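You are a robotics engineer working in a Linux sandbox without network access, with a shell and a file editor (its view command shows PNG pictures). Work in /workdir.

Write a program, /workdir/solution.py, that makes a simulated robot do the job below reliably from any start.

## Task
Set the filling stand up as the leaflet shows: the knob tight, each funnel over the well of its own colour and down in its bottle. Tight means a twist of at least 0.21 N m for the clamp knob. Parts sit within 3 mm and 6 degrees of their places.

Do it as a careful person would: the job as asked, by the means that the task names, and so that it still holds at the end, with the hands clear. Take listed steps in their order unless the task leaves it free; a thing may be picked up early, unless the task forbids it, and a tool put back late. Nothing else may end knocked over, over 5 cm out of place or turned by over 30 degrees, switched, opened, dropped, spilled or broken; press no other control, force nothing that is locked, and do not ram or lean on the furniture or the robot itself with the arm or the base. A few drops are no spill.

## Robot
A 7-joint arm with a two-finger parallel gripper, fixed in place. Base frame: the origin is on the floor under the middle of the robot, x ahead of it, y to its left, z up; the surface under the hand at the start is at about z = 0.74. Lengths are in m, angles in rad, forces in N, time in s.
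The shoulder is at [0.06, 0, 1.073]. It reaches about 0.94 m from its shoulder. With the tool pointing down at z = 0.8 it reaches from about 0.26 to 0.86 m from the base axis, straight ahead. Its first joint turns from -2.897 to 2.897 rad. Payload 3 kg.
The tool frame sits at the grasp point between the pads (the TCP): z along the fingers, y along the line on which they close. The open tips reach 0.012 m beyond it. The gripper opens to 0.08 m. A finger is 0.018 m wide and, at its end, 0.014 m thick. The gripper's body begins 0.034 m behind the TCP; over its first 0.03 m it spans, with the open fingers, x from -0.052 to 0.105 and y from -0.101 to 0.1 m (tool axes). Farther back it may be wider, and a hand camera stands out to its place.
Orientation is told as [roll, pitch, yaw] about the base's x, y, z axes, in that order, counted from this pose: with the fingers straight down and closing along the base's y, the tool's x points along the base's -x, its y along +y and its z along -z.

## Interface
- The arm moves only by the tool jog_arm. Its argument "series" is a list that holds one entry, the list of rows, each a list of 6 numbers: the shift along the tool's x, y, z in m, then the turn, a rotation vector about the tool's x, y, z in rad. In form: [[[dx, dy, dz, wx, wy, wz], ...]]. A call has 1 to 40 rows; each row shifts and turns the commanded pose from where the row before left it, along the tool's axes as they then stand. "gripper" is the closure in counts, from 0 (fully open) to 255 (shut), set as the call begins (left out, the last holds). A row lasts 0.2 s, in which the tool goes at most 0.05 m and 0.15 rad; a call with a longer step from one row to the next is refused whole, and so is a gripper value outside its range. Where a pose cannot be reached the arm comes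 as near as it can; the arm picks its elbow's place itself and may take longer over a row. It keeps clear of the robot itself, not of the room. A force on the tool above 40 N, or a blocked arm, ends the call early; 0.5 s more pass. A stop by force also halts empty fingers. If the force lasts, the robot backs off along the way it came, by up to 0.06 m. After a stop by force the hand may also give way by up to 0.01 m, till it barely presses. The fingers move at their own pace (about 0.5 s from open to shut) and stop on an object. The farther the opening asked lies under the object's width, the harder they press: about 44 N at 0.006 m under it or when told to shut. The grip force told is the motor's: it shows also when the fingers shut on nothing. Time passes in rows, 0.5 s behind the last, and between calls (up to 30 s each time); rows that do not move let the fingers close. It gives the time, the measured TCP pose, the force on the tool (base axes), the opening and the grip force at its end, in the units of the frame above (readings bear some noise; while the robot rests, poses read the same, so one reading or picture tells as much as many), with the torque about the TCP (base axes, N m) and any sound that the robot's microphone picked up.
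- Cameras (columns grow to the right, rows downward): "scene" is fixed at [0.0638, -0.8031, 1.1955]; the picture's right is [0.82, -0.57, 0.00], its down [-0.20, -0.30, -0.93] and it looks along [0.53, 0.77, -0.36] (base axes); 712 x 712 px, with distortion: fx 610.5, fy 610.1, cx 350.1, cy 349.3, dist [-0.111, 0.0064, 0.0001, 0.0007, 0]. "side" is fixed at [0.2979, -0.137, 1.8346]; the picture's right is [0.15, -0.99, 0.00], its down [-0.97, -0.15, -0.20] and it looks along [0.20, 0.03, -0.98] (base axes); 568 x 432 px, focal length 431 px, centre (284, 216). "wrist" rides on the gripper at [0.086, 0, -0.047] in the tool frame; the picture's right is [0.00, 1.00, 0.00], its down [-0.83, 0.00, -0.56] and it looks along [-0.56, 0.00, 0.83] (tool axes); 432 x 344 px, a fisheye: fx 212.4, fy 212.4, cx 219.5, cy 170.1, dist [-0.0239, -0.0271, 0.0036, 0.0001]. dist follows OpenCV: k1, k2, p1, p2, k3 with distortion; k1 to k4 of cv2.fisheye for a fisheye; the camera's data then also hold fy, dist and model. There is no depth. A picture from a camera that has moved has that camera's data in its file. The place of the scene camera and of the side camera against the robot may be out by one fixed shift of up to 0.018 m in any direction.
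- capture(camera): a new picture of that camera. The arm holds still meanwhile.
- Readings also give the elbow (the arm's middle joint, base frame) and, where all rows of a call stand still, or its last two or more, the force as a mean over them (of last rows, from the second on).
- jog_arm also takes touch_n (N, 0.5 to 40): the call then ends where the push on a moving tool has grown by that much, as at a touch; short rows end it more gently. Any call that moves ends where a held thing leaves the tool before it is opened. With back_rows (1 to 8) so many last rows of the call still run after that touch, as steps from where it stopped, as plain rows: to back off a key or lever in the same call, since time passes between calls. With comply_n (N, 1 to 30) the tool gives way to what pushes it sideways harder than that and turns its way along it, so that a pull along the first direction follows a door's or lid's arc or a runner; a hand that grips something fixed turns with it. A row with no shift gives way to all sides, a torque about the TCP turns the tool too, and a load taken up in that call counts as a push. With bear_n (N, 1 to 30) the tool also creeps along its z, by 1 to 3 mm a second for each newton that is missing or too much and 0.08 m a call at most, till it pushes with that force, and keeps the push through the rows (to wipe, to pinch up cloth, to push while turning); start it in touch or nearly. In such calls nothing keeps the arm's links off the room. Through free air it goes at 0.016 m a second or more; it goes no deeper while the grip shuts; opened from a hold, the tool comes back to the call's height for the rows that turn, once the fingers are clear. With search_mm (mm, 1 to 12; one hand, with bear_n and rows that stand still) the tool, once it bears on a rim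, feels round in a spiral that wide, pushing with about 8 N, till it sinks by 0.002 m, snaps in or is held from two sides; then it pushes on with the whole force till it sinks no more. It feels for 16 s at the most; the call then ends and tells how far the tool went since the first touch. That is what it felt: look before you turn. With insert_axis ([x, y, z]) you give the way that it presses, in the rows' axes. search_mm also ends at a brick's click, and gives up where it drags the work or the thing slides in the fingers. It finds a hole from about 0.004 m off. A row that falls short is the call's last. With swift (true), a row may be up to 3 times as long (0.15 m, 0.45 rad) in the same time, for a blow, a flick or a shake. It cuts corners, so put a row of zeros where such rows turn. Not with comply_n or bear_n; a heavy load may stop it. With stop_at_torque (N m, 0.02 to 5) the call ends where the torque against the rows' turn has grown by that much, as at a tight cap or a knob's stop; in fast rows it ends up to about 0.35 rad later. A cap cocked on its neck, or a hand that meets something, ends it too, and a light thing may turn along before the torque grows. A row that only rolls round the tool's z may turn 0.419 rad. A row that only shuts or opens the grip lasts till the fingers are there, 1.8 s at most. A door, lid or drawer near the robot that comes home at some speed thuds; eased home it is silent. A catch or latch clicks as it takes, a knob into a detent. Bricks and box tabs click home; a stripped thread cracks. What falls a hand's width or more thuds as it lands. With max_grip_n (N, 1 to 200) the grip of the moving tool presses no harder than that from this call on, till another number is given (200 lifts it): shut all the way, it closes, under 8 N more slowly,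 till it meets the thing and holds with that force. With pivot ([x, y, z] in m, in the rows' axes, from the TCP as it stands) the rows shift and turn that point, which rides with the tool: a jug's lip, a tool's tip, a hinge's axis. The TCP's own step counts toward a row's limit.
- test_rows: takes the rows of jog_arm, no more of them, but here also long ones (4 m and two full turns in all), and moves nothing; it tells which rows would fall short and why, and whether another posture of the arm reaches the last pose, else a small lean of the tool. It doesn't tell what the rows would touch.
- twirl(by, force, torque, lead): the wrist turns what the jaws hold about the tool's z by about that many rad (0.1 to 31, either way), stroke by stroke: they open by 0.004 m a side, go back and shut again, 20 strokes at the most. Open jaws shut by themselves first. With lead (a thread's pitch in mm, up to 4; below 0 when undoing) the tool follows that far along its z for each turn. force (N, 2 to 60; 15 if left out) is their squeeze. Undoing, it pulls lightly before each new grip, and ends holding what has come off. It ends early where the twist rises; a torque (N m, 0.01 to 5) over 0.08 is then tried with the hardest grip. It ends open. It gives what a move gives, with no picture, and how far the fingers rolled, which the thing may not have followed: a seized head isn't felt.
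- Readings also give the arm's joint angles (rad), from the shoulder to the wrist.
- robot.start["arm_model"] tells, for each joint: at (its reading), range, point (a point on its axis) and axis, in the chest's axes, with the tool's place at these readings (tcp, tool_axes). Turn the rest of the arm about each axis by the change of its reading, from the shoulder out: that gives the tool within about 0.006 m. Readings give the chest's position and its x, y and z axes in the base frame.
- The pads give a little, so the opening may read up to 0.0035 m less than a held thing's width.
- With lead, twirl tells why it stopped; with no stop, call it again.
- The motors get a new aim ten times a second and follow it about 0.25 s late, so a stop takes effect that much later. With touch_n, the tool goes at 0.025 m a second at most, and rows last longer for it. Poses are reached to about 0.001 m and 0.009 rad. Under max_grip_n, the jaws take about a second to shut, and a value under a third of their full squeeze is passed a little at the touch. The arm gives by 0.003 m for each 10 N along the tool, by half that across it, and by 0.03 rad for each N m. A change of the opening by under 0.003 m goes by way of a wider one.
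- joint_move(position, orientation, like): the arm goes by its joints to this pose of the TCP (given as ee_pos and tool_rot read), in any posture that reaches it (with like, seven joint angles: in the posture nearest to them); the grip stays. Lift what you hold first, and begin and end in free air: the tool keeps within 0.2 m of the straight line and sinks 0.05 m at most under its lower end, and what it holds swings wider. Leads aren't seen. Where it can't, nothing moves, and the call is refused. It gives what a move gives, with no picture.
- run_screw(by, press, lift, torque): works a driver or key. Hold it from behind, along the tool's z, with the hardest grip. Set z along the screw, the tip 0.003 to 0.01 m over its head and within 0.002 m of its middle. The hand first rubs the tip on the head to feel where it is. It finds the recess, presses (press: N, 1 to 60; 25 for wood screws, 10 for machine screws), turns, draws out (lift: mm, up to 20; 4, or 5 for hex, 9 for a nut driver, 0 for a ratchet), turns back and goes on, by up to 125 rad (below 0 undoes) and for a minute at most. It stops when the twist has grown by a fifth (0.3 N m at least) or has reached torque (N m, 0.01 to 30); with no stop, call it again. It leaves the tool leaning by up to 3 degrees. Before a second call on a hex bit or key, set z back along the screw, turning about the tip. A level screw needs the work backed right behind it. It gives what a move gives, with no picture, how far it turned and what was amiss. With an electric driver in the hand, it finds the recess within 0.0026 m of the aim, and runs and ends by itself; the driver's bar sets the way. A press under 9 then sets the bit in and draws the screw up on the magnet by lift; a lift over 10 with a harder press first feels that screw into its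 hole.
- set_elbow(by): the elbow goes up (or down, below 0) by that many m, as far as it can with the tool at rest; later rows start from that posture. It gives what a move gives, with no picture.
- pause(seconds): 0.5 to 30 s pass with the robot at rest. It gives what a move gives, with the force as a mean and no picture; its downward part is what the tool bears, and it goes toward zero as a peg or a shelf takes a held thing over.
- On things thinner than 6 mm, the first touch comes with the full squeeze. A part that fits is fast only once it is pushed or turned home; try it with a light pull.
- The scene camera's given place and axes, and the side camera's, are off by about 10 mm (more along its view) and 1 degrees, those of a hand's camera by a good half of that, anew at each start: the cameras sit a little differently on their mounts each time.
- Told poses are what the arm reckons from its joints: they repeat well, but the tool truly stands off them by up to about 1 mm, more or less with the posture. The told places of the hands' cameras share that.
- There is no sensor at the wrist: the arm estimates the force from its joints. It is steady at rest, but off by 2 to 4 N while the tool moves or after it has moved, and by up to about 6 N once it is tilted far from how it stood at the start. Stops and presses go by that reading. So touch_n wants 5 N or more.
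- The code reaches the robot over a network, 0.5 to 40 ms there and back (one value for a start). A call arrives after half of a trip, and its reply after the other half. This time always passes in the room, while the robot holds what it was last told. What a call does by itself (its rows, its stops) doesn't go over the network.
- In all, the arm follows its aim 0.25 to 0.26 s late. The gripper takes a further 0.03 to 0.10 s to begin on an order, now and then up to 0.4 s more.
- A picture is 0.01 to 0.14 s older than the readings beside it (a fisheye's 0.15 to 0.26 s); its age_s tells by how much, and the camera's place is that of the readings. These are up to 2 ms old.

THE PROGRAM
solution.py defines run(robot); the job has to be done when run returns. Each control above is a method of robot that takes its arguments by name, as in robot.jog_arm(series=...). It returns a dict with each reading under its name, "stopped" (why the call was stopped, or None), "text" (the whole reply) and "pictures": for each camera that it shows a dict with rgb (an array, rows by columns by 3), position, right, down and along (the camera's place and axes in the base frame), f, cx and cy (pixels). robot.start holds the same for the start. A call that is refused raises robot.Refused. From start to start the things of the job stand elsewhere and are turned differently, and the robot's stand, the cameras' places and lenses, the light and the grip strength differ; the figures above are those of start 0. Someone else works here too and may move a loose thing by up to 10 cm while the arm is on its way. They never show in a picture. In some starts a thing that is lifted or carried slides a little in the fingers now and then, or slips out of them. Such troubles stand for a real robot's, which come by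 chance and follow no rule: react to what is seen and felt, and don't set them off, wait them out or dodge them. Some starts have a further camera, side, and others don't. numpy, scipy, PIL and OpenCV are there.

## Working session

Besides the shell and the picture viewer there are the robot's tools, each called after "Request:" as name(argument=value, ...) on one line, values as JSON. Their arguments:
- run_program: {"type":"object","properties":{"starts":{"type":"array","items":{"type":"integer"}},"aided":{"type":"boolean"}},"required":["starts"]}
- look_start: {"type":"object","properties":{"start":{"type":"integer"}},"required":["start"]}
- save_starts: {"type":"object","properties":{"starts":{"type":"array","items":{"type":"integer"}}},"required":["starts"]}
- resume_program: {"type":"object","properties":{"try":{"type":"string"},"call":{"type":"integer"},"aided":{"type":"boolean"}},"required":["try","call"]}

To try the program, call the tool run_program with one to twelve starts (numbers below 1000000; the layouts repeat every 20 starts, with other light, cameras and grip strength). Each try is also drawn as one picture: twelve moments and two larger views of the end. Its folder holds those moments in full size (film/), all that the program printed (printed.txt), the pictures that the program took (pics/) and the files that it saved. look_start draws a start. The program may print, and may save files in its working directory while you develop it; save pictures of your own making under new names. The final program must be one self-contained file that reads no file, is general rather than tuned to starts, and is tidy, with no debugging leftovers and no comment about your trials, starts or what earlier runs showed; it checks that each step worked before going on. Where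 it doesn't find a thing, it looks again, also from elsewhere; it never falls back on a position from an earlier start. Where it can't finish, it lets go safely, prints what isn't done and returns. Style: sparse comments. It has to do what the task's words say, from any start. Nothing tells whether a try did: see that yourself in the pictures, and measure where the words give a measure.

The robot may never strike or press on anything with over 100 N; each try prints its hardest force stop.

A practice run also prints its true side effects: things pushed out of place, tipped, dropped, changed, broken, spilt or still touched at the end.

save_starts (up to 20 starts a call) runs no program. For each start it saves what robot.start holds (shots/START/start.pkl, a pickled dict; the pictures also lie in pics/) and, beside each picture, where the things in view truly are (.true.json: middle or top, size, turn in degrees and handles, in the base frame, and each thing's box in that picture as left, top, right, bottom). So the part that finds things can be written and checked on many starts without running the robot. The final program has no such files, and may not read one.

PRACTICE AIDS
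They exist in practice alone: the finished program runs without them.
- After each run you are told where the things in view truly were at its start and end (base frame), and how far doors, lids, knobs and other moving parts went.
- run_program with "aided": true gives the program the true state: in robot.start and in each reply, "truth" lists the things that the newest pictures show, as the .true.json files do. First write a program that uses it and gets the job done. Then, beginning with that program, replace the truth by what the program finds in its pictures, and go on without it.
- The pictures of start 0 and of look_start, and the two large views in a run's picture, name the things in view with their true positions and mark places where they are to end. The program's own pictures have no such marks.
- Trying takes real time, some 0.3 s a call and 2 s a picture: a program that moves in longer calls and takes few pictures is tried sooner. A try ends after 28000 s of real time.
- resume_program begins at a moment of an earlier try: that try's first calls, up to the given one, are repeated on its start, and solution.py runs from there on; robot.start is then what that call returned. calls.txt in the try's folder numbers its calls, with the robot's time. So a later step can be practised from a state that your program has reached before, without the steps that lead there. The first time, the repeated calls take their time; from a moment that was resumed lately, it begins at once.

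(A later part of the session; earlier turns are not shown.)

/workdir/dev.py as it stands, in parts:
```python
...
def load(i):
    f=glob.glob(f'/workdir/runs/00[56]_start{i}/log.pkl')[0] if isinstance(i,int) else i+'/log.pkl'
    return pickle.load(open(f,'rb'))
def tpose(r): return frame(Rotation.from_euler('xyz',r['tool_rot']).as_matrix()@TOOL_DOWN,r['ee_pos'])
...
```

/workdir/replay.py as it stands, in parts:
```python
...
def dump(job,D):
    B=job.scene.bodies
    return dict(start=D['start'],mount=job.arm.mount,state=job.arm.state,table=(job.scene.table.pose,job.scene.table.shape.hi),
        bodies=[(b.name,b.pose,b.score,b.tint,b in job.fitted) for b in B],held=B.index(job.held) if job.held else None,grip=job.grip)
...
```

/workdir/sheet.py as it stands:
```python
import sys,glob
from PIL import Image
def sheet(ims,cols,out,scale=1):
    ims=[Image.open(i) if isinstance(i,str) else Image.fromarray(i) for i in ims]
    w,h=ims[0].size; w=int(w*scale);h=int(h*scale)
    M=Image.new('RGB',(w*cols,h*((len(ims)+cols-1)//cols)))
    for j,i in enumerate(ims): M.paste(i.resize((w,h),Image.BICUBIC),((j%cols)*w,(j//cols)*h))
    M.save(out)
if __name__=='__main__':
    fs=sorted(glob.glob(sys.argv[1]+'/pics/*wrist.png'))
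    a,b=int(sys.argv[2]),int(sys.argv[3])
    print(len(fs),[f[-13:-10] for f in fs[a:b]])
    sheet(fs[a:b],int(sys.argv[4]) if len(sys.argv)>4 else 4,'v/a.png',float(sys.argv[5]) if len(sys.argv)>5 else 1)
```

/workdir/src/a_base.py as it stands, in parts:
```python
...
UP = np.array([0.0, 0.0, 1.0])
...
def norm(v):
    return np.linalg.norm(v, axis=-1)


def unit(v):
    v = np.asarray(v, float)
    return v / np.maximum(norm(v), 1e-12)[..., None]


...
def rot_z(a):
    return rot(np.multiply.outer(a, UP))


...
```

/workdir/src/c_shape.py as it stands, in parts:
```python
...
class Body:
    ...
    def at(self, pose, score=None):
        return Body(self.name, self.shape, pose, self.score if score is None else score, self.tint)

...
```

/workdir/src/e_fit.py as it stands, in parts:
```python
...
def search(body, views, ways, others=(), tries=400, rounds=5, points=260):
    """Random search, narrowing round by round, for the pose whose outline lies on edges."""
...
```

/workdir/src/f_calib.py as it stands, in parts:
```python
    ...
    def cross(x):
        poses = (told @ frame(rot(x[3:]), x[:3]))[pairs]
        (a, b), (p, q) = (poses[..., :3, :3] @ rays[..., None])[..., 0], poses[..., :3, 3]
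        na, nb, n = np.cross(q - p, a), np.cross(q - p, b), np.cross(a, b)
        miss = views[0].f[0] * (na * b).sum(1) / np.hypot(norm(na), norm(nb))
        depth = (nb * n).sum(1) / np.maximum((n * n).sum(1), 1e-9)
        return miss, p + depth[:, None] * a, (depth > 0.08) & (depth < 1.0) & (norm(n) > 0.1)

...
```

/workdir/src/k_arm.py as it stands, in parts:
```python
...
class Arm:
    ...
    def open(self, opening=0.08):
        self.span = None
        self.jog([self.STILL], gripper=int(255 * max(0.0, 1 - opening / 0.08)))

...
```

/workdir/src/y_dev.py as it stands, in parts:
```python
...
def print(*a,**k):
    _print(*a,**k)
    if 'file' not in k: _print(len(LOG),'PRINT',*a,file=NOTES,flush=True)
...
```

```bash
cd /workdir && cat > offs.py <<'E'
import sys,re,numpy as np
for line in sys.stdin:
    name,rest=line.split(':',1)
    T=[(m[0].strip(),np.array(eval(m[1])),float(m[2])) for m in re.findall(r'([a-z ]+) middle (\[[^\]]+\]), turned (-?[\d.]+)',rest)]
    s=[t for t in T if 'stand' in t[0]][0]; a=np.radians(s[2]); ax=np.array([np.cos(a),np.sin(a)]); out={}
    for n,p,y in T:
        k=n.split()[-1]
        if k in('stand','board','leaflet'): continue
        d=p[:2]-s[1][:2]; e=np.linalg.norm(d) if k in('bridge','knob') else min(np.linalg.norm(d-0.068*ax),np.linalg.norm(d+0.068*ax))
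        out.setdefault(k,[]).append(round(e*1000,1))
    print(name,out)
E
python3 offs.py <<'E'
146: filling stand middle [0.521, -0.205, 0.845], turned -89.0 degrees; funnel bridge middle [0.521, -0.205, 0.932], turned -89.0 degrees; open bottle middle [0.523, -0.274, 0.83], turned -37.0 degrees; filling funnel middle [0.521, -0.137, 0.923], turned -29.0 degrees; strainer cup middle [0.521, -0.273, 0.961], turned 88.0 degrees; open bottle middle [0.521, -0.138, 0.83], turned -35.0 degrees; filling funnel middle [0.522, -0.273, 0.923], turned 97.0 degrees; strainer cup middle [0.521, -0.137, 0.961], turned 9.0 degrees; clamp knob middle [0.521, -0.205, 0.946], turned 11.0
147: filling stand middle [0.429, 0.297, 0.845], turned 41.0 degrees; funnel bridge middle [0.429, 0.298, 0.932], turned -139.0 degrees; open bottle middle [0.479, 0.341, 0.83], turned -117.0 degrees; filling funnel middle [0.378, 0.253, 0.923], turned -102.0 degrees; strainer cup middle [0.378, 0.252, 0.961], turned 6.0 degrees; open bottle middle [0.377, 0.253, 0.83], turned -73.0 degrees; filling funnel middle [0.48, 0.342, 0.923], turned 21.0 degrees; strainer cup middle [0.48, 0.341, 0.961], turned 9.0 degrees; clamp knob middle [0.429, 0.297, 0.946], turned -106.0
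148: filling stand middle [0.44, 0.012, 0.845], turned -101.0 degrees; funnel bridge middle [0.44, 0.012, 0.932], turned -101.0 degrees; open bottle middle [0.427, -0.053, 0.83], turned 99.0 degrees; filling funnel middle [0.452, 0.078, 0.923], turned -108.0 degrees; strainer cup middle [0.427, -0.055, 0.961], turned -156.0 degrees; open bottle middle [0.453, 0.078, 0.83], turned -107.0 degrees; filling funnel middle [0.427, -0.054, 0.923], turned -173.0 degrees; strainer cup middle [0.452, 0.079, 0.961], turned 46.0 degrees; clamp knob middle [0.44, 0.012, 0.946], turned -67.0
149: filling stand middle [0.657, 0.227, 0.845], turned -81.0 degrees; funnel bridge middle [0.657, 0.228, 0.932], turned -81.0 degrees; open bottle middle [0.666, 0.16, 0.83], turned 153.0 degrees; filling funnel middle [0.645, 0.295, 0.923], turned 165.0 degrees; strainer cup middle [0.668, 0.159, 0.961], turned 126.0 degrees; open bottle middle [0.646, 0.294, 0.83], turned -144.0 degrees; filling funnel middle [0.668, 0.16, 0.923], turned -127.0 degrees; strainer cup middle [0.645, 0.295, 0.961], turned -52.0 degrees; clamp knob middle [0.657, 0.227, 0.946], turned 161.0
150: filling stand middle [0.546, 0.437, 0.845], turned -124.0 degrees; funnel bridge middle [0.547, 0.436, 0.932], turned -123.0 degrees; open bottle middle [0.585, 0.492, 0.83], turned 116.0 degrees; filling funnel middle [0.585, 0.492, 0.923], turned 115.0 degrees; strainer cup middle [0.509, 0.38, 0.961], turned 77.0 degrees; open bottle middle [0.51, 0.38, 0.83], turned 159.0 degrees; filling funnel middle [0.509, 0.38, 0.923], turned -37.0 degrees; strainer cup middle [0.584, 0.493, 0.961], turned 123.0 degrees; clamp knob middle [0.546, 0.437, 0.946], turned -100.0
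153: filling stand middle [0.619, -0.009, 0.845], turned -8.0 degrees; funnel bridge middle [0.619, -0.008, 0.932], turned 172.0 degrees; open bottle middle [0.554, 0.0, 0.83], turned 12.0 degrees; filling funnel middle [0.553, 0.0, 0.923], turned 24.0 degrees; strainer cup middle [0.689, -0.017, 0.961], turned 92.0 degrees; open bottle middle [0.687, -0.019, 0.83], turned -172.0 degrees; filling funnel middle [0.687, -0.016, 0.923], turned 86.0 degrees; strainer cup middle [0.553, 0.0, 0.961], turned 74.0 degrees; clamp knob middle [0.619, -0.009, 0.946], turned -163.0
154: filling stand middle [0.618, 0.268, 0.845], turned -36.0 degrees; funnel bridge middle [0.618, 0.268, 0.932], turned -35.0 degrees; open bottle middle [0.674, 0.227, 0.83], turned 124.0 degrees; filling funnel middle [0.563, 0.308, 0.923], turned -54.0 degrees; strainer cup middle [0.563, 0.307, 0.961], turned 32.0 degrees; open bottle middle [0.564, 0.308, 0.83], turned 11.0 degrees; filling funnel middle [0.674, 0.227, 0.923], turned -97.0 degrees; strainer cup middle [0.673, 0.228, 0.961], turned -172.0 degrees; clamp knob middle [0.618, 0.268, 0.946], turned -18.0
160: filling stand middle [0.453, -0.059, 0.845], turned -82.0 degrees; funnel bridge middle [0.453, -0.059, 0.932], turned -82.0 degrees; open bottle middle [0.462, -0.125, 0.83], turned 112.0 degrees; filling funnel middle [0.444, 0.008, 0.923], turned -34.0 degrees; strainer cup middle [0.464, -0.126, 0.961], turned -176.0 degrees; open bottle middle [0.445, 0.009, 0.83], turned -5.0 degrees; filling funnel middle [0.464, -0.126, 0.923], turned -121.0 degrees; strainer cup middle [0.443, 0.008, 0.961], turned 106.0 degrees; clamp knob middle [0.453, -0.059, 0.946], turned 13.0
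161: filling stand middle [0.704, -0.074, 0.845], turned -98.0 degrees; funnel bridge middle [0.704, -0.073, 0.932], turned -98.0 degrees; open bottle middle [0.694, -0.14, 0.83], turned -156.0 degrees; filling funnel middle [0.713, -0.006, 0.923], turned -42.0 degrees; strainer cup middle [0.714, -0.005, 0.961], turned 76.0 degrees; open bottle middle [0.715, -0.005, 0.83], turned 170.0 degrees; filling funnel middle [0.695, -0.141, 0.923], turned 85.0 degrees; strainer cup middle [0.696, -0.14, 0.961], turned 110.0 degrees; clamp knob middle [0.704, -0.074, 0.946], turned 79.0
163: filling stand middle [0.308, 0.553, 0.845], turned 137.0 degrees; funnel bridge middle [0.308, 0.553, 0.932], turned -43.0 degrees; open bottle middle [0.258, 0.601, 0.83], turned 66.0 degrees; filling funnel middle [0.358, 0.507, 0.923], turned -121.0 degrees; strainer cup middle [0.26, 0.602, 0.961], turned 71.0 degrees; open bottle middle [0.359, 0.507, 0.83], turned 150.0 degrees; filling funnel middle [0.26, 0.601, 0.923], turned -132.0 degrees; strainer cup middle [0.359, 0.508, 0.961], turned 94.0 degrees; clamp knob middle [0.308, 0.553, 0.946], turned 7.0
172: filling stand middle [0.592, -0.066, 0.845], turned 85.0 degrees; funnel bridge middle [0.592, -0.065, 0.932], turned -95.0 degrees; open bottle middle [0.587, -0.133, 0.83], turned 32.0 degrees; filling funnel middle [0.588, -0.134, 0.923], turned 161.0 degrees; strainer cup middle [0.587, -0.134, 0.961], turned 12.0 degrees; open bottle middle [0.598, 0.001, 0.83], turned 36.0 degrees; filling funnel middle [0.599, 0.003, 0.923], turned 130.0 degrees; strainer cup middle [0.598, 0.002, 0.961], turned 121.0 degrees; clamp knob middle [0.592, -0.066, 0.946], turned -160.0
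219: filling stand middle [0.54, 0.452, 0.845], turned 50.0 degrees; funnel bridge middle [0.541, 0.452, 0.932], turned -129.0 degrees; open bottle middle [0.497, 0.4, 0.83], turned 167.0 degrees; filling funnel middle [0.497, 0.399, 0.923], turned -93.0 degrees; strainer cup middle [0.497, 0.399, 0.961], turned 3.0 degrees; open bottle middle [0.583, 0.504, 0.83], turned -123.0 degrees; filling funnel middle [0.584, 0.504, 0.923], turned -101.0 degrees; strainer cup middle [0.583, 0.503, 0.961], turned -155.0 degrees; clamp knob middle [0.54, 0.452, 0.946], turned 119.0
E
sed -n 15,46p src/d_models.py
```

```text
146 {'bridge': [np.float64(0.0)], 'bottle': [np.float64(1.3), np.float64(1.5)], 'funnel': [np.float64(1.2), np.float64(0.2)], 'cup': [np.float64(1.2), np.float64(1.2)], 'knob': [np.float64(0.0)]}
147 {'bridge': [np.float64(1.0)], 'bottle': [np.float64(1.5), np.float64(0.9)], 'funnel': [np.float64(0.7), np.float64(0.5)], 'cup': [np.float64(0.5), np.float64(0.7)], 'knob': [np.float64(0.0)]}
148 {'bridge': [np.float64(0.0)], 'bottle': [np.float64(1.8), np.float64(0.8)], 'funnel': [np.float64(1.2), np.float64(0.8)], 'cup': [np.float64(0.3), np.float64(1.0)], 'knob': [np.float64(0.0)]}
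149 {'bridge': [np.float64(1.0)], 'bottle': [np.float64(1.6), np.float64(0.4)], 'funnel': [np.float64(1.6), np.float64(0.4)], 'cup': [np.float64(0.9), np.float64(1.6)], 'knob': [np.float64(0.0)]}
150 {'bridge': [np.float64(1.4)], 'bottle': [np.float64(1.7), np.float64(2.1)], 'funnel': [np.float64(1.7), np.float64(1.2)], 'cup': [np.float64(1.2), np.float64(0.4)], 'knob': [np.float64(0.0)]}
153 {'bridge': [np.float64(1.0)], 'bottle': [np.float64(2.4), np.float64(0.9)], 'funnel': [np.float64(1.4), np.float64(2.6)], 'cup': [np.float64(3.0), np.float64(1.4)], 'knob': [np.float64(0.0)]}
154 {'bridge': [np.float64(0.0)], 'bottle': [np.float64(1.4), np.float64(1.0)], 'funnel': [np.float64(0.0), np.float64(1.4)], 'cup': [np.float64(1.0), np.float64(0.0)], 'knob': [np.float64(0.0)]}
160 {'bridge': [np.float64(0.0)], 'bottle': [np.float64(1.4), np.float64(1.6)], 'funnel': [np.float64(0.6), np.float64(1.6)], 'cup': [np.float64(1.6), np.float64(0.6)], 'knob': [np.float64(0.0)]}
161 {'bridge': [np.float64(1.0)], 'bottle': [np.float64(1.4), np.float64(2.3)], 'funnel': [np.float64(0.8), np.float64(0.6)], 'cup': [np.float64(1.7), np.float64(2.0)], 'knob': [np.float64(0.0)]}
163 {'bridge': [np.float64(0.0)], 'bottle': [np.float64(1.6), np.float64(1.3)], 'funnel': [np.float64(0.5), np.float64(2.4)], 'cup': [np.float64(3.1), np.float64(1.9)], 'knob': [np.float64(0.0)]}
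172 {'bridge': [np.float64(1.0)], 'bottle': [np.float64(1.2), np.float64(0.7)], 'funnel': [np.float64(1.9), np.float64(1.7)], 'cup': [np.float64(1.0), np.float64(0.3)], 'knob': [np.float64(0.0)]}
219 {'bridge': [np.float64(1.0)], 'bottle': [np.float64(0.7), np.float64(0.7)], 'funnel': [np.float64(1.2), np.float64(0.3)], 'cup': [np.float64(1.2), np.float64(1.3)], 'knob': [np.float64(0.0)]}
                  Block((0.021, 0.022, 0.03), (0, s * (opening / 2 + 0.016), -0.02))]
    return Shape(*parts)


WELL_X, PLATE, POST, BOARD = 0.068, 0.012, 0.186, 0.008
STAND = Shape(Block((0.21, 0.124, PLATE), (0, 0, PLATE / 2)),
              Block((0.049, 0.0155, POST - PLATE), (0, 0, (POST + PLATE) / 2), step=0.003),
              tube(26.2, 30.2, 12, 30, -WELL_X), tube(26.2, 30.2, 12, 30, WELL_X),
              peg(3.6, 186, 211, 0), peg(2.6, 186, 197, -0.017), peg(2.6, 186, 197, 0.017))
BRIDGE = Shape(Block((0.196, 0.052, 0.01), (0, 0, 0.005),
                     holes=[(-WELL_X, 0.02), (WELL_X, 0.02), (0, 0.004), (-0.017, 0.003), (0.017, 0.003)]))
BOTTLE = Shape(Glass([(21.7, 0, 1), (24.5, 5, 0), (24.5, 108.5, 0), (18.9, 121.3, 0), (12.9, 128, 0), (12.9, 154, 1)]))
# Between the fingers, the glass shows a slimmer contour.
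HELD_BOTTLE = Shape(Glass([(20.5, 0, 1), (23.3, 5, 0), (23.1, 105, 0), (22.2, 113, 0), (18.4, 121.3, 0), (12.5, 128, 0),
                           (12.5, 154, 1)]))
FUNNEL = Shape(Lathe([(4.5, 0, 1), (5.4, 28.5, 0), (18.6, 44.4, 0), (18.6, 54, 0), (28.9, 54, 1), (28.9, 80, 1)],
                     [(3, 0, 0), (4, 31, 0), (16.6, 46, 0), (16.6, 53.8, 1), (25.8, 58.7, 1), (25.8, 80, 1)]))
CUP = Shape(Lathe([(23, 0, 1), (24.8, 2.5, 0), (24.8, 17.8, 1), (29.2, 17.8, 0), (29.2, 20.3, 1), (27.2, 20.3, 0),
                   (27.2, 33.3, 1)],
                  [(0, 0, 0), (0, 3, 0), (22, 3, 0), (23.8, 33.3, 1)]))
KNOB = Shape(Lathe([(7.3, 0, 1), (7.3, 6, 0), (15.9, 6, 1), (15.9, 18, 1)], [(3.7, 0, 1), (3.7, 18, 1)], step=0.002))
RING_BOARD = Shape(Block((0.22, 0.24, BOARD), (0, 0, BOARD / 2), step=0.008),
                   tube(27.6, 31, 8, 22, -0.0543, 0.049), tube(27.6, 31, 8, 22, 0.0543, 0.049),
                   Block((0.008, 0.06, 0.012), (-0.036, -0.075, 0.014)),
                   Block((0.008, 0.06, 0.012), (0.036, -0.075, 0.014)))
TUBE_BOARD = Shape(Block((0.22, 0.24, BOARD), (0, 0, BOARD / 2), step=0.008),
                   tube(20.2, 24.3, 8, 64, -0.055, 0.0795), tube(20.2, 24.3, 8, 64, 0.055, 0.0795))
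LEAN, SHEET = np.radians(30), 0.305
LEAFLET = Shape(Block((0.42, 0.003, SHEET), (0, 0.0015 + SHEET / 2 * np.sin(LEAN), SHEET / 2 * np.cos(LEAN)),
                      (-LEAN, 0, 0), step=0.012))
PROP = Shape(Block((0.36, 0.13, 0.12), (0, 0.135, 0.06), step=0.1),
             Block((0.42, 0.2, 0.002), (0, 0.1, 0.001), step=0.1))
```

View /workdir/runs/032_start149/film.png

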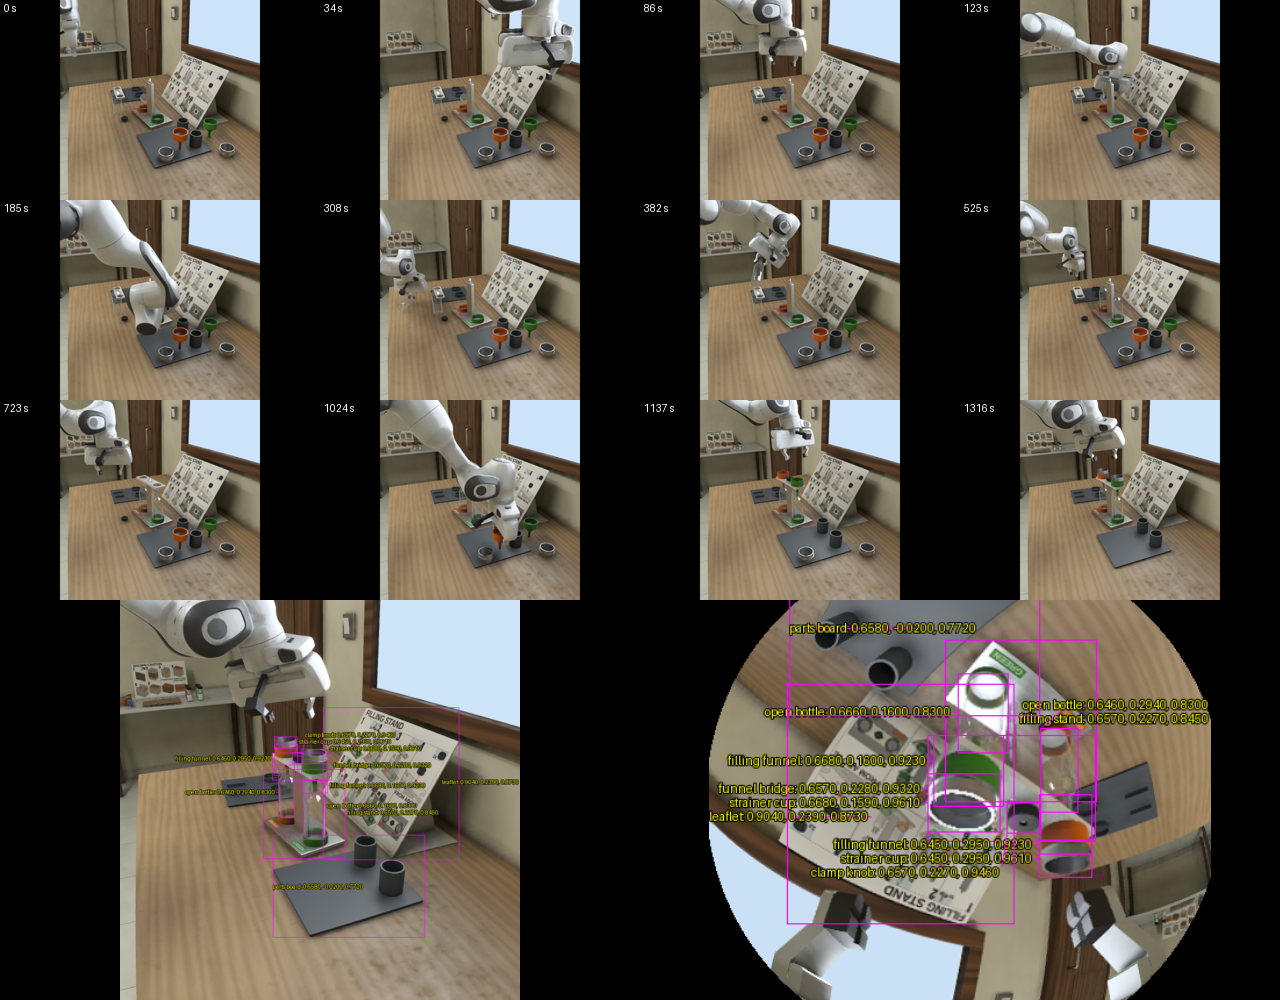

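```bash
cd /workdir && head -c 700 $(ls shots/3/*wrist*.true.json shots/3/pics/*wrist*.true.json 2>/dev/null | head -1); echo; cat > t80.py <<'E'
import glob,re,numpy as np
D={}
for r in sorted(glob.glob('runs/03[01]_start*'))+sorted(glob.glob('runs/02[89]_start*')):
    try: L=open(r+'/notes.txt').read().splitlines()
    except: continue
    row=[]
    for l in L:
        w=l.split()
        if w[1]=='sits':
            v=np.array(eval(l[l.index('['):l.index(']')+1]))
            if abs(v[2])<3 and np.linalg.norm(v[:2])<4: D.setdefault(w[2],[]).append(v); row.append('%s %.1f'%(w[2][:3],np.linalg.norm(v[:2])))
    if '031' in r: print(r[5:],*row)
for k,v in D.items():
    v=np.array(v); n=np.linalg.norm(v[:,:2],axis=1); print(k,len(v),v.mean(0).round(2),v.std(0).round(2),np.percentile(n,[50,90,100]).round(1))
E
python3 t80.py; sed -n 1,223p src/e_fit.py
```

```text
{"time_s": 0.0, "things": [{"name": "filling stand", "centre": [0.308, 0.553, 0.845], "size": [0.21, 0.124, 0.211], "yaw": 137.0, "tilt": 0, "foot_top_z": [0.74, 0.951], "box": [258, 18, 384, 140]}, {"name": "funnel bridge", "centre": [0.115, 0.78, 0.765], "size": [0.196, 0.052, 0.01], "yaw": -45.0, "tilt": 0, "foot_top_z": [0.76, 0.77], "box": [345, -17, 432, 86]}, {"name": "open bottle", "centre": [0.228, 0.776, 0.825], "size": [0.05, 0.048, 0.154], "yaw": 25.0, "tilt": 0, "foot_top_z": [0.748, 0.902], "box": [379, 50, 437, 104]}, {"name": "filling funnel", "centre": [0.547, 0.306, 0.788], "size": [0.055, 0.058, 0.08], "yaw": -151.0, "tilt": 0, "foot_top_z": [0.748, 0.828], "box": [188, 17
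031_start131 bot 1.8 bri 0.7 kno 0.1 fun 1.3 fun 1.2 cup 0.3 cup 0.4
031_start132 bot 0.7 bot 1.8 bri 0.6 kno 0.1 fun 0.6 fun 0.9 cup 1.7 cup 0.6
031_start133 bot 1.2 bot 1.1 bri 0.5 kno 0.3 fun 0.6 fun 1.6 cup 0.4 cup 1.8
031_start134 bri 0.3 kno 0.3 fun 1.9 fun 0.7 cup 1.8 cup 0.9
031_start135 bot 1.0 bri 0.3 kno 0.6 fun 1.0 fun 1.7 cup 0.6 cup 0.7
031_start136 bot 0.5 bri 0.4 kno 0.5 fun 1.0 fun 0.7 cup 0.3 cup 1.1
031_start137 bot 2.1 bri 0.4 kno 0.7 fun 0.5 fun 0.1 cup 0.2 cup 0.6
031_start138 bot 0.7 bri 0.6 kno 0.2 fun 0.4 fun 2.4 cup 0.6 cup 0.2
031_start142 bot 0.6 bri 0.5 kno 0.2 fun 1.9 fun 0.6 cup 0.4 cup 0.8
031_start143 bot 1.8 bot 1.6 bri 0.7 kno 0.7 fun 0.6 fun 1.4 cup 0.7 cup 1.0
031_start144 bri 0.6 kno 0.2 fun 0.3 fun 1.9 cup 1.0 cup 1.2
031_start145 bot 0.8 bot 0.3 bri 0.2 kno 0.7 fun 1.0 fun 0.9 cup 0.6 cup 0.4
bottle 42 [ 0.08 -0.1   1.75] [1.44 0.88 1.16] [1.5 2.4 3.7]
bridge 38 [-0.   -0.07 -0.14] [0.42 0.37 0.2 ] [0.5 0.8 1.1]
knob 39 [-0.18 -0.05 -0.76] [0.26 0.29 0.55] [0.3 0.7 0.9]
funnel 74 [ 0.   -0.06 -0.21] [0.75 0.82 0.4 ] [0.8 1.9 2.5]
cup 74 [-0.04  0.01 -0.6 ] [0.68 0.72 0.43] [0.8 1.3 3. ]


def sample(image, uv, mode=cv2.INTER_LINEAR):
    flat = np.asarray(uv, np.float32).reshape(-1, 2)
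    n = len(flat)
    maps = np.resize(flat, (n // 1024 + 1, 1024, 2)) if n else np.zeros((1, 1, 2), np.float32)
    out = cv2.remap(image, maps, None, mode, borderMode=cv2.BORDER_CONSTANT)
    return out.reshape((-1,) + image.shape[2:])[:n].reshape(uv.shape[:-1] + image.shape[2:])


def blur(image, sigma):
    return cv2.GaussianBlur(image, (0, 0), sigma)


def gradient(image):
    return [cv2.Sobel(image, cv2.CV_32F, 1 - k, k, scale=1 / 8) for k in (0, 1)]


def probe(n):
    """What an edge with the normal n looks like in a picture's field."""
    return np.stack([n[..., 0] ** 2 - n[..., 1] ** 2, 2 * n[..., 0] * n[..., 1]], -1)


class Picture(View):
    """A view made ready for finding edges; `hand` is the gripper as it stood."""

    def __init__(self, pic, mount, hand):
        super().__init__(pic, mount)
        self.hand, self.fields = hand, {}
        self.log = blur(np.log(self.rgb.astype(np.float32) + 25), 0.6)
        y, x = np.mgrid[:self.h, :self.w]
        lit = (x > 2) & (y > 2) & (x < self.w - 3) & (y < self.h - 3)
        if self.fisheye:
            lit &= np.hypot(x - self.c[0], y - self.c[1]) < self.f[0] - 4
        self.lit = self.free = lit.astype(np.uint8)
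        self.grain = float(np.sqrt(np.median(sum(g * g for g in gradient(self.log)).mean(2)[lit])))

    def contrast(self):
        """Edge direction as a doubled-angle vector, near unit length on a plain edge."""
        gx, gy = gradient(self.log)
        flow = blur(np.dstack([(gx * gx - gy * gy).mean(2), (2 * gx * gy).mean(2), (gx * gx + gy * gy).mean(2)]), 0.7)
        return flow[..., :2] / (flow[..., 2:] + (2 * self.grain + 0.006) ** 2)

    def shimmer(self):
        """The same for the faint, thin edges of glass, measured against the texture around them."""
        tones = np.dstack([self.log.mean(2), 2.5 * (self.log[..., 2] - self.log[..., 0])])
        gx, gy = (g - 0.8 * blur(g, 2) for g in gradient(tones))
        energy = (gx * gx + gy * gy).sum(2) + 1e-7
        flow = np.dstack([(gx * gx - gy * gy).sum(2), (2 * gx * gy).sum(2)])
        flow /= (energy + 4 * np.exp(blur(np.log(energy), 6)) + 100 * energy * blur(energy, 1))[..., None]
        return 2.5 * (flow - 0.9 * blur(flow, 3.5))

    def spots(self, bright):
        """For each pixel, how far off the nearest white highlight is, or the nearest dark dot on grey."""
        if (bright, "spots") not in self.fields:
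            if bright:
                white = blur(self.rgb.min(2).astype(np.float32), 0.6)
                marked = white > np.maximum(cv2.morphologyEx(white, cv2.MORPH_OPEN, np.ones((17, 17))) + 55, 160)
            else:
                ring = (np.abs(np.hypot(*np.mgrid[-4:5, -4:5]) - 4) < 0.5).astype(np.uint8)
                grey = self.log.mean(2)
                marked = (cv2.erode(grey, ring) > grey + 0.12) & (blur(np.ptp(self.log, axis=2), 2) < 0.27)
            marked = marked * cv2.erode(self.free, np.ones((3, 3)))
            self.fields[bright, "spots"] = np.minimum(cv2.distanceTransform(1 - marked, cv2.DIST_L2, 3), 500)
        return self.fields[bright, "spots"]

    def field(self, clear, sigma=0):
        if (clear, sigma) not in self.fields:
            self.fields[clear, sigma] = blur(self.field(clear), sigma) if sigma else \
                ((self.shimmer() if clear else self.contrast()) * self.free[..., None]).astype(np.float32)
        return self.fields[clear, sigma]

    def fresh(self, hand=None):
        """A copy on which things that are already explained can be blotted out."""
        twin = copy.copy(self)
        twin.hand, twin.free, twin.fields = hand or self.hand, self.lit.copy(), {}
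        twin.cover(twin.hand)
        return twin

    def cover(self, body):
        uv = np.stack(np.meshgrid(np.arange(1, self.w + 1, 3), np.arange(1, self.h + 1, 3)), -1)
        far = self.eye + self.rays(uv).reshape(-1, 3) * (norm(body.middle - self.eye) + body.shape.reach)
        hidden = body.hides(self.eye, far, 0.002).reshape(uv.shape[:2]).astype(np.uint8)
        self.free[cv2.dilate(np.kron(hidden, np.ones((3, 3), np.uint8)), np.ones((3, 3)))[:self.h, :self.w] > 0] = 0
        self.fields = {}

    def wipe(self, body, others=()):
        P, D = self.outline(body, others)
        ends = np.stack([self.project(P + s * D) for s in (-0.0045, 0.0045)], 1)
        cv2.polylines(self.free, np.round(ends[(ends > -100).all((1, 2))]).astype(np.int32), False, 0, 4)
        self.fields = {}

    def canvas(self, clear):
        """The field with even streaks taken out, and beside it where it can be trusted."""
        if (clear, "canvas") not in self.fields:
            free, flow = self.free.astype(np.float32)[..., None], self.field(clear)
            self.fields[clear, "canvas"] = blur(np.dstack([flow - 0.7 * blur(flow, 5) * free, free]), 0.8)
        return self.fields[clear, "canvas"]

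    def sees(self, P, others=()):
        seen = sample(self.lit, self.project(P), cv2.INTER_NEAREST) > 0
        for body, slack in [(self.hand, 0.002)] + [(b, 0.001) for b in others]:
            k = np.flatnonzero(seen)
            if len(k):
                seen[k] = ~body.hides(self.eye, P[k], slack)
        return seen

    def outline(self, body, others=()):
        P, D = body.shape.edges(apply(inv(body.pose), self.eye[None])[0])
        P, D = apply(body.pose, P), D @ body.pose[:3, :3].T
        keep = self.sees(P, others) & (norm(np.cross(D, unit(P - self.eye))) > 0.3)
        return P[keep], D[keep]

    def across(self, P, D):
        uv = self.project(P)
        t = unit(self.project(P + 0.0003 * D) - uv)
        return uv, t[..., ::-1] * [-1, 1]

    def response(self, P, D, clear=False, sigma=0):
        uv, n = self.across(P, D)
        return (sample(self.field(clear, sigma), uv) * probe(n)).sum(-1)

    def nearest_edge(self, uv, n, spread, clear):
        s = np.arange(-8, 8.01, 0.5)
        along = n[:, None, None, ::-1] * [-1, 1] * np.array([-1.2, 0, 1.2])[:, None]
        line = uv[:, None, None] + s[:, None, None] * n[:, None, None] + along
        if clear:
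            g, noise = np.maximum((sample(self.field(True), line).mean(2) * probe(n)[:, None]).sum(2), 0), 0.5
        else:
            g = (np.gradient(sample(self.log, line, cv2.INTER_CUBIC).mean(2), 0.5, axis=1) ** 2).mean(2)
            g, noise = np.sqrt(g), 2 * self.grain + 0.01
        g = np.sqrt(ndimage.gaussian_filter1d(g * g, 0.6, axis=1))
        a, b, c = g[:, :-2], g[:, 1:-1], g[:, 2:]
        strength = b * b / (b * b + noise ** 2) * ((b > a) & (b >= c))
        at = s[1:-1] + 0.25 * (a - c) / np.minimum(a - 2 * b + c, -1e-9) * (strength > 0)
        k = np.argmax(strength * b ** 0.3 * np.exp(-0.5 * (at / spread) ** 2), 1)
        rows = np.arange(len(uv))
        return at[rows, k], strength[rows, k] * sample(self.free, uv, cv2.INTER_NEAREST)


def nudge(pose, pivot, twist):
    """The pose turned about `pivot` and shifted, by twists (shift, rotation vector) in the base axes."""
    R = rot(twist[..., 3:])
    return frame(R, pivot - R @ pivot + twist[..., :3]) @ pose


def freedom(shift, turn=(0, 0, 0), axes=np.eye(3)):
    """The twists by which a pose is uncertain, one row for each way."""
    rows = [np.r_[s * a, 0, 0, 0] for s, a in zip(shift, axes.T) if s]
    return np.array(rows + [np.r_[0, 0, 0, t * a] for t, a in zip(turn, axes.T) if t]).reshape(-1, 6)


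def support(body, views, others=()):
    """How well the pictures bear the body's outline out, from about 0 to 1."""
    total, count = 0.0, 30.0
    for v in views:
        P, D = v.outline(body, others)
        if len(P):
            pixels = 0.003 * v.f[0] / max(norm(body.middle - v.eye), 0.2)
            total += pixels * v.response(P, D, body.shape.clear).sum()
            count += pixels * (0.3 + 0.7 * sample(v.free, v.project(P), cv2.INTER_NEAREST)).sum()
    return total / count


def shown(body, views, others=()):
    """The share of the body's outline that the pictures can show."""
    whole = sum(len(body.shape.edges(apply(inv(body.pose), v.eye[None])[0])[0]) for v in views)
    return sum(len(v.outline(body, others)[0]) for v in views) / (whole + 1)


def search(body, views, ways, others=(), tries=400, rounds=5, points=260):
    """Random search, narrowing round by round, for the pose whose outline lies on edges."""
    rng = np.random.default_rng(0)
    mean, cov, pivot = np.zeros(len(ways)), np.eye(len(ways)), body.middle
    best = body
    for turn in range(rounds):
        x = rng.multivariate_normal(mean, cov, tries * (2 if turn == 0 else 1))
        x[0] = mean
        moves = nudge(np.eye(4), pivot, x @ ways)
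        back = moves @ body.pose @ inv(best.pose)
        curves = [(v,) + v.outline(best, others) for v in views]
        stride = max(1, sum(len(c[1]) for c in curves) // points)
        score = -0.003 * (x * x).sum(1)
        total = max(1, sum(len(c[1][::stride]) for c in curves))
        spread = np.sqrt(np.diag(cov)) @ np.abs(ways)
        for v, P, D in curves:
            if len(P):
                pixels = (spread[:3].max() + 0.5 * spread[3:].max() * body.shape.reach) * v.f[0] / norm(pivot - v.eye)
                sigma = 2.0 if pixels > 7 else 1.0 if pixels > 2.5 else 0
                turned = D[::stride] @ np.swapaxes(back[:, :3, :3], 1, 2)
                score += v.response(apply(back, P[::stride]), turned, body.shape.clear, sigma).sum(1) / total
        order = np.argsort(-score)[:tries // 16]
        mean = x[order[0]] if turn < 2 else x[order[:8]].mean(0)
        d = x[order] - mean
        cov = 0.7 * d.T @ d / len(d) + 0.08 * cov
        best = body.at(nudge(body.pose, pivot, mean @ ways))
    return best


def pull(body, view, ways, others, spread):
    """Normal equations for the steps along the ways that bring the outline onto the nearest edges."""
    P, D = view.outline(body, others)
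    if len(P) < 5:
        return np.zeros((len(ways), len(ways) + 1))
    uv, n = view.across(P, D)
    off, strength = view.nearest_edge(uv, n, spread, body.shape.clear)
    flow = ways[:, None, :3] + np.cross(ways[:, None, 3:], P - body.middle)
    J = ((view.project(P + 0.01 * flow) - uv) * n).sum(-1) / 0.01
    return J * strength / (1 + (off / (0.7 * spread)) ** 2) ** 2 @ np.c_[J.T, off]


def refine(body, views, ways, others=(), spreads=(2.5, 1.8, 1.2, 1.0, 0.8)):
    x, start, pivot = np.zeros(len(ways)), body.pose, body.middle
    for spread in spreads:
        N = 2 * np.c_[np.eye(len(ways)), -x] + sum(pull(body, v, ways, others, spread) for v in views)
        x = x + 1.2 * np.linalg.solve(N[:, :-1], N[:, -1])
        body = body.at(nudge(start, pivot, x @ ways))
    body.score = support(body, views, others)
    return body


def fit(body, views, ways, others=(), **effort):
    return refine(search(body, views, ways, others, **effort), views, ways, others)
```

```bash
cd /workdir && cat dev.py | head -60; sed -n 105,135p runs/031_start143/notes.txt | cut -c1-170
```

```text
import pickle,glob,time,sys,os,json
for f in sorted(glob.glob('/workdir/src/[a-w]_*.py')): exec(compile(open(f).read(),f,'exec'))
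from sheet import sheet
np.set_printoptions(precision=4,suppress=True,linewidth=200)
def load(i):
    f=glob.glob(f'/workdir/runs/00[56]_start{i}/log.pkl')[0] if isinstance(i,int) else i+'/log.pkl'
    return pickle.load(open(f,'rb'))
def tpose(r): return frame(Rotation.from_euler('xyz',r['tool_rot']).as_matrix()@TOOL_DOWN,r['ee_pos'])
def truth(D,k=None):
    T={}
    for t in D['start']['truth']: T[(t['name'],tuple(t['centre']))]=t
    for l in D['log'][:k]:
        for t in l['truth'] or []: T.setdefault((t['name'],tuple(t['centre'])),t)
    return list(T.values())
M0=frame(rot([-0.0028,0.0047,-0.0078]),[-0.0062,-0.00423,-0.01358])
def rect(v,o,ex,ey,xr,yr,res=0.00025,grid=0.01):
    xs=np.arange(xr[0],xr[1],res); ys=np.arange(yr[1],yr[0],-res)
    P=np.array(o)+xs[None,:,None]*np.array(ex)+ys[:,None,None]*np.array(ey)
    uv=v.project(P).astype(np.float32)
    im=cv2.remap(v.rgb,uv[...,0],uv[...,1],cv2.INTER_CUBIC)
    if grid:
        for gx in np.arange(np.ceil(xr[0]/grid-1e-6),xr[1]/grid):
            for gy in np.arange(np.ceil(yr[0]/grid-1e-6),yr[1]/grid):
                c=(int(round((gx*grid-xr[0])/res)),int(round((yr[1]-gy*grid)/res)))
                cv2.drawMarker(im,c,(255,0,255) if gx==0 or gy==0 else (0,255,255),cv2.MARKER_CROSS,5,1)
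    return im
def save(im,f='v/a.png'): cv2.imwrite(f,im[...,::-1])
def pics(L,M):
    return [Picture(l['pic'],M,Body('hand',hand_shape(l['r']['gripper_width']),tpose(l['r']))) for l in L]
def overlay(v,bodies,z=3,crop=None,others=(),pad=12):
    im=cv2.resize(v.rgb,None,fx=z,fy=z,interpolation=cv2.INTER_CUBIC); U=[]
    for b in bodies:
        P,D=v.outline(b,[o for o in others if o is not b]); uv=(v.project(P)+0.5)*z-0.5; U.append(uv)
        for u in uv: cv2.circle(im,(int(round(u[0]*4)),int(round(u[1]*4))),4 if z>2 else 1,(255,0,255),-1,cv2.LINE_AA,2)
    if crop:
        U=np.concatenate(U)
        if not len(U): return np.zeros((crop,crop,3),np.uint8)
        c=(U.min(0)+U.max(0))/2; s=(U.max(0)-U.min(0)).max()+pad*z
        A=np.array([[crop/s,0,crop/2-c[0]*crop/s],[0,crop/s,crop/2-c[1]*crop/s]])
        im=cv2.warpAffine(cv2.resize(v.rgb,None,fx=z,fy=z,interpolation=cv2.INTER_CUBIC),A,(crop,crop),flags=cv2.INTER_LINEAR)
        for u in U@A[:,:2].T+A[:,2]: cv2.circle(im,(int(round(u[0]*4)),int(round(u[1]*4))),4,(255,0,255),-1,cv2.LINE_AA,2)
    return im
def yawof(T): return np.degrees(np.arctan2(T[1,0],T[0,0]))
def geofit(build,p0,cases,iters=8,name=''):
    """cases: list of (pose, views, ways, others); fits geometry with poses"""
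    keys=list(p0); p=np.array([p0[k] for k in keys],float); poses=[c[0] for c in cases]
    def raw(sh,eye):
        cs=[]
        for part,I in zip(sh.parts,sh.inverse):
            P,D=part.edges(apply(I,eye[None])[0]); cs.append((apply(part.pose,P),D@part.pose[:3,:3].T))
        return join(cs)
    for it in range(iters):
        sp=max(0.9,2.2-0.3*it)
        sh=build(**dict(zip(keys,p))); shs=[build(**dict(zip(keys,p+0.002*np.eye(len(p))[k]))) for k in range(len(p))]
        N=len(p)+sum(len(c[2]) for c in cases); H=np.eye(N)*0.5; g=np.zeros(N); o=len(p)
        for ci,(T0,views,ways,others) in enumerate(cases):
            T=poses[ci]; b=Body('',sh,T)
            for v in views:
                eye=apply(inv(T),v.eye[None])[0]; P,D=raw(sh,eye); W=apply(T,P); D=D@T[:3,:3].T
                k=~sh.hides(eye,P)&v.sees(W,others)&(norm(np.cross(D,unit(W-v.eye)))>0.3)
354 held funnel 0.6675 0.6966 0.02912 [-1.59, 0.5, 0.65] (1.6mm 0.4deg)
354 stand stand 0.68 at[0.309, 0.554, 0.846] t0.0; (0.5mm 0.2deg)
357 held funnel 0.6685 0.6943 0.02579 [-0.96, 0.66, 0.39] (1.0mm 0.6deg)
357 stand stand 0.71 at[0.309, 0.554, 0.846] t0.0; (0.1mm 0.0deg)
358 over funnel 0.83 at[0.359, 0.507, 0.988] t0.0; [0.15, 0.02, 64.21]
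359 down -0.0006921 [-1.4, -0.1, 1.0] stopped in row 35: the force on the tool changed by as much as was ask
371 stand stand 0.73 at[0.309, 0.553, 0.846] t0.0; (0.5mm 0.1deg)
371 confirm funnel 0.78 at[0.358, 0.507, 0.923] t0.0; (0.7mm 0.0deg)
371 sits funnel [0.29, -0.54, -0.44] 4.83e-06
382 confirm funnel 0.83 at[0.695, 0.533, 0.78] t0.0; (1.2mm 0.8deg)
382 plan 0.2703 0.0995 15 [0.0, 0.0, 67.0]
388 approach funnel 0.84 at[0.695, 0.533, 0.78] t0.0; 0.8323 0.9698 (0.1mm 0.0deg)
391 approach funnel 0.84 at[0.695, 0.533, 0.78] t0.0; 0.8071 0.9955 (0.1mm 0.0deg)
392 at grasp [0.56, 0.5, -0.57] (0.9mm 0.2deg)
395 width 0.0575
399 held funnel 0.5395 0.6049 0.06541 [-1.58, 0.94, 0.7] (1.9mm 0.1deg)
403 held funnel 0.5543 0.6165 0.05681 [-1.62, 0.84, 0.7] (1.9mm 0.1deg)
407 held funnel 0.5266 0.552 0.02536 [0.12, 0.58, 0.01] (0.7mm 0.4deg)
407 stand stand 0.70 at[0.309, 0.553, 0.846] t0.0; (0.2mm 0.0deg)
410 held funnel 0.526 0.545 0.01898 [-0.14, 0.71, 0.11] (0.7mm 0.2deg)
410 stand stand 0.70 at[0.309, 0.553, 0.846] t0.0; (0.2mm 0.0deg)
411 over funnel 0.83 at[0.26, 0.6, 0.987] t0.3; [0.29, 0.19, 64.43]
412 down 0.0009345 [-1.0, -1.4, 1.9] stopped in row 34: the force on the tool changed by as much as was ask
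423 stand stand 0.73 at[0.309, 0.554, 0.846] t0.0; (0.8mm 0.1deg)
423 confirm funnel 0.78 at[0.261, 0.6, 0.922] t0.0; (1.4mm 0.0deg)
423 sits funnel [-1.11, -0.92, -1.34] 5.123e-06
436 stand stand 0.63 at[0.309, 0.553, 0.846] t0.0; (1.3mm 0.0deg)
436 confirm cup 0.83 at[0.432, 0.32, 0.756] t0.0; (5.6mm 7.8deg)
436 plan 0.1198 0.066 0 [0.0, 0.0, 33.6]
441 approach cup 0.85 at[0.432, 0.32, 0.756] t0.0; 0.8423 0.9935 (0.0mm 0.0deg)
444 approach cup 0.84 at[0.432, 0.32, 0.756] t0.0; 0.7576 0.9937 (0.1mm 0.0deg)
```

```bash
cd /workdir && export OMP_NUM_THREADS=1 OPENBLAS_NUM_THREADS=1 && cat > t81.py <<'E'
from dev import *
import re
D={}
for r in sorted(glob.glob('runs/03[01]_start*'))+sorted(glob.glob('runs/02[89]_start*')):
    try: L=open(r+'/notes.txt').read().splitlines()
    except: continue
    log=pickle.load(open(r+'/log.pkl','rb'))['log']
    # stand yaw from the two funnel seats
    last=None; helds=[]; ov=[]
    for l in L:
        w=l.split()
        if w[1]=='held' and w[2] in('funnel','cup'): helds.append(np.array(eval(l[l.index('['):l.index(']')+1])))
        if w[1]=='over' and w[2] in('funnel','cup'): over=(int(w[0]),np.array(eval(re.search(r'at(\[[^\]]+\])',l)[1])))
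        if w[1]=='down' and helds: last=(int(w[0]),float(w[2]),helds[-2:],over)
        if w[1]=='confirm' and w[2] in('funnel','cup') and last:
            conf=np.array(eval(re.search(r'at(\[[^\]]+\])',l)[1]))
        if w[1]=='sits' and last and w[2] in('funnel','cup'):
            v=np.array(eval(l[l.index('['):l.index(']')+1]))
            D.setdefault(r,[]).append((w[2],v,tpose(log[last[0]-1][2]),tpose(log[last[3][0]-1][2]),last[2],last[3][1],conf)); last=None; helds=[]
pickle.dump(D,open('v/t81.pkl','wb'))
E
python3 t81.py && cat > t82.py <<'E'
from dev import *
D=pickle.load(open('v/t81.pkl','rb')); R={'funnel':[],'cup':[]}
for r,rows in D.items():
    f=[x for x in rows if x[0]=='funnel']
    if len(f)<2: continue
    a,b=f[0],f[-1]; d=(b[5]-a[5])[:2]
    if np.linalg.norm(d)<0.1: continue
    best=None
    for s in (1,-1):
        ex=unit(np.r_[d*s,0]); S=np.c_[ex,np.cross(UP,ex),UP]
        e=sum(np.linalg.norm((S@x[1])[:2]-(x[6]-x[5])[:2]*1000)**2 for x in rows if np.linalg.norm(x[1])<5)
        if best is None or e<best[0]: best=(e,S)
    S=best[1]
    for n,v,T,To,h,_,_ in rows:
        if np.linalg.norm(v)>5: continue
        y=unit(T[:3,1]*[1,1,0]); x=np.cross(UP,y)*1.0; x*=np.sign(x@T[:3,0]) ; w=S@v
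        hb=np.mean([T[:3,:3]@k for k in h],0); mv=(T[:3,3]-To[:3,3])*1000
        R[n].append([w@x,w@y,hb@x,hb@y,mv@x,mv@y,np.degrees(np.arccos(-T[2,2]))])
for n,v in R.items():
    v=np.array(v); print(n,len(v),'mean',v.mean(0).round(2),'sd',v.std(0).round(2))
    print(np.corrcoef(v.T)[:2].round(2))
    for lo,hi in((0,8),(8,25),(25,90)):
        k=(v[:,6]>=lo)&(v[:,6]<hi); print(' lean',lo,k.sum(),v[k].mean(0).round(2),v[k].std(0).round(2))
E
python3 t82.py
```

```text
funnel 74 mean [-0.04  0.23 -0.59  0.29  0.07 -0.05 17.62] sd [ 0.72  0.81  0.72  0.42  0.63  0.42 22.25]
[[ 1.   -0.17 -0.03  0.07  0.36 -0.05 -0.11]
 [-0.17  1.    0.01  0.1   0.13  0.1   0.12]]
 lean 0 37 [ 0.01  0.19 -0.71  0.28 -0.   -0.04  0.24] [0.6  0.77 0.62 0.4  0.42 0.36 0.14]
 lean 8 11 [ 0.17  0.18 -0.78  0.44  0.02 -0.2  16.45] [0.6  0.77 0.48 0.29 0.47 0.43 3.41]
 lean 25 25 [-0.21  0.3  -0.3   0.25  0.23 -0.01 40.74] [ 0.88  0.91  0.87  0.46  0.89  0.47 15.25]
cup 74 mean [-0.24  0.17 -1.21  0.3   0.12 -0.11  4.35] sd [0.72 0.61 0.58 0.4  0.56 0.53 7.76]
[[ 1.    0.05  0.18  0.28  0.46  0.15  0.26]
 [ 0.05  1.    0.15  0.33 -0.11  0.36 -0.08]]
 lean 0 57 [-0.35  0.19 -1.21  0.29  0.02 -0.06  0.25] [0.66 0.56 0.58 0.4  0.47 0.55 0.14]
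 lean 8 15 [ 0.11  0.1  -1.27  0.33  0.52 -0.26 16.57] [0.81 0.8  0.56 0.42 0.68 0.38 0.91]
 lean 25 2 [ 0.15 -0.09 -0.61  0.34  0.09 -0.58 29.28] [0.29 0.32 0.13 0.01 0.54 0.22 0.86]
```

```bash
cd /workdir && export OMP_NUM_THREADS=1 OPENBLAS_NUM_THREADS=1 && cat > t83.py <<'E'
from dev import *
TR={131:((.597,-.09,171),[(.664,-.102),(.53,-.08)],[(.664,-.101),(.53,-.079)]),
132:((.592,-.066,85),[(.587,-.134),(.597,.002)],[(.587,-.135),(.596,.003)]),
133:((.617,-.002,-7),[(.55,.005),(.685,-.011)],[(.549,.006),(.686,-.011)]),
134:((.618,.268,-36),[(.563,.31),(.673,.23)],[(.564,.31),(.674,.229)]),
135:((.657,-.099,-95),[(.665,-.033),(.651,-.168)],[(.664,-.032),(.651,-.168)]),
136:((.417,.296,41),[(.365,.251),(.469,.34)],[(.469,.341),(.367,.252)]),
137:((.5,-.015,-5),[(.433,-.01),(.569,-.022)],[(.433,-.01),(.569,-.022)]),
138:((.588,.017,106),[(.608,-.049),(.571,.082)],[(.607,-.049),(.57,.082)]),
142:((.565,.524,-7),[(.496,.533),(.633,.516)],[(.633,.516),(.497,.533)]),
143:((.308,.553,137),[(.358,.507),(.26,.6)],[(.259,.601),(.358,.507)]),
144:((.563,-.165,158),[(.628,-.189),(.501,-.14)],[(.628,-.19),(.502,-.14)]),
145:((.592,-.073,-16),[(.526,-.055),(.658,-.093)],[(.658,-.092),(.527,-.055)])}
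D=pickle.load(open('v/t81.pkl','rb')); R=[]
for s,(st,F,C) in TR.items():
    S=rot_z(np.radians(st[2]))
    for n,v,T,To,h,_,conf in D['runs/031_start%d'%s]:
        if n!='cup' or norm(v)>5: continue
        p=min(C,key=lambda p:norm(np.array(p)-conf[:2])); l=S.T@np.r_[np.array(p)-st[:2],0]*1000; l[0]-=68*np.sign(l[0])
        R.append([*l[:2],*v[:2]]); print(s,l[:2].round(1),v[:2])
R=np.array(R); print(R.std(0),np.corrcoef(R.T).round(2),(R[:,:2]-R[:,2:]).std(0))
E
python3 t83.py
```

```text
131 [0.1 0.4] [ 0.16 -0.31]
131 [-0.1 -0.4] [-0.12  0.39]
132 [-1.2 -1. ] [-1.36 -1.05]
132 [1.1 2. ] [0.42 0.43]
133 [-0.5 -0.3] [-0.18  0.36]
133 [ 1.6 -0.5] [1.62 0.7 ]
134 [-0.4  2.2] [-0.03  1.84]
134 [0.2 1.4] [0.71 0.51]
135 [0.6 1.1] [0.54 0.31]
135 [1.3 0. ] [ 0.43 -0.49]
136 [ 0.8 -0.2] [0.23 0.13]
136 [ 1.4 -0.4] [ 1.11 -0.04]
137 [ 1.3 -1. ] [ 0.1  -0.22]
137 [ 0.8 -0.9] [ 0.53 -0.21]
138 [-0.7 -0.1] [-0.52 -0.18]
138 [-0.6 -0.6] [-0.2  -0.05]
142 [-0.6  0.6] [-0.06  0.38]
142 [0.5 0.3] [ 0.75 -0.02]
143 [ 0.1 -0.5] [ 0.26 -0.67]
143 [ 0.6 -1.7] [-0.18 -0.99]
144 [-1.6 -1.2] [-1.01  0.1 ]
144 [-2.1 -0.3] [-1.16 -0.28]
145 [ 0.6 -0.6] [ 0.15 -0.54]
145 [ 0.7 -0.1] [-0.39 -0.11]
[0.9422 0.949  0.6665 0.5863] [[1.   0.09 0.83 0.04]
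 [0.09 1.   0.28 0.7 ]
 [0.83 0.28 1.   0.31]
 [0.04 0.7  0.31 1.  ]] [0.5438 0.6848]
```

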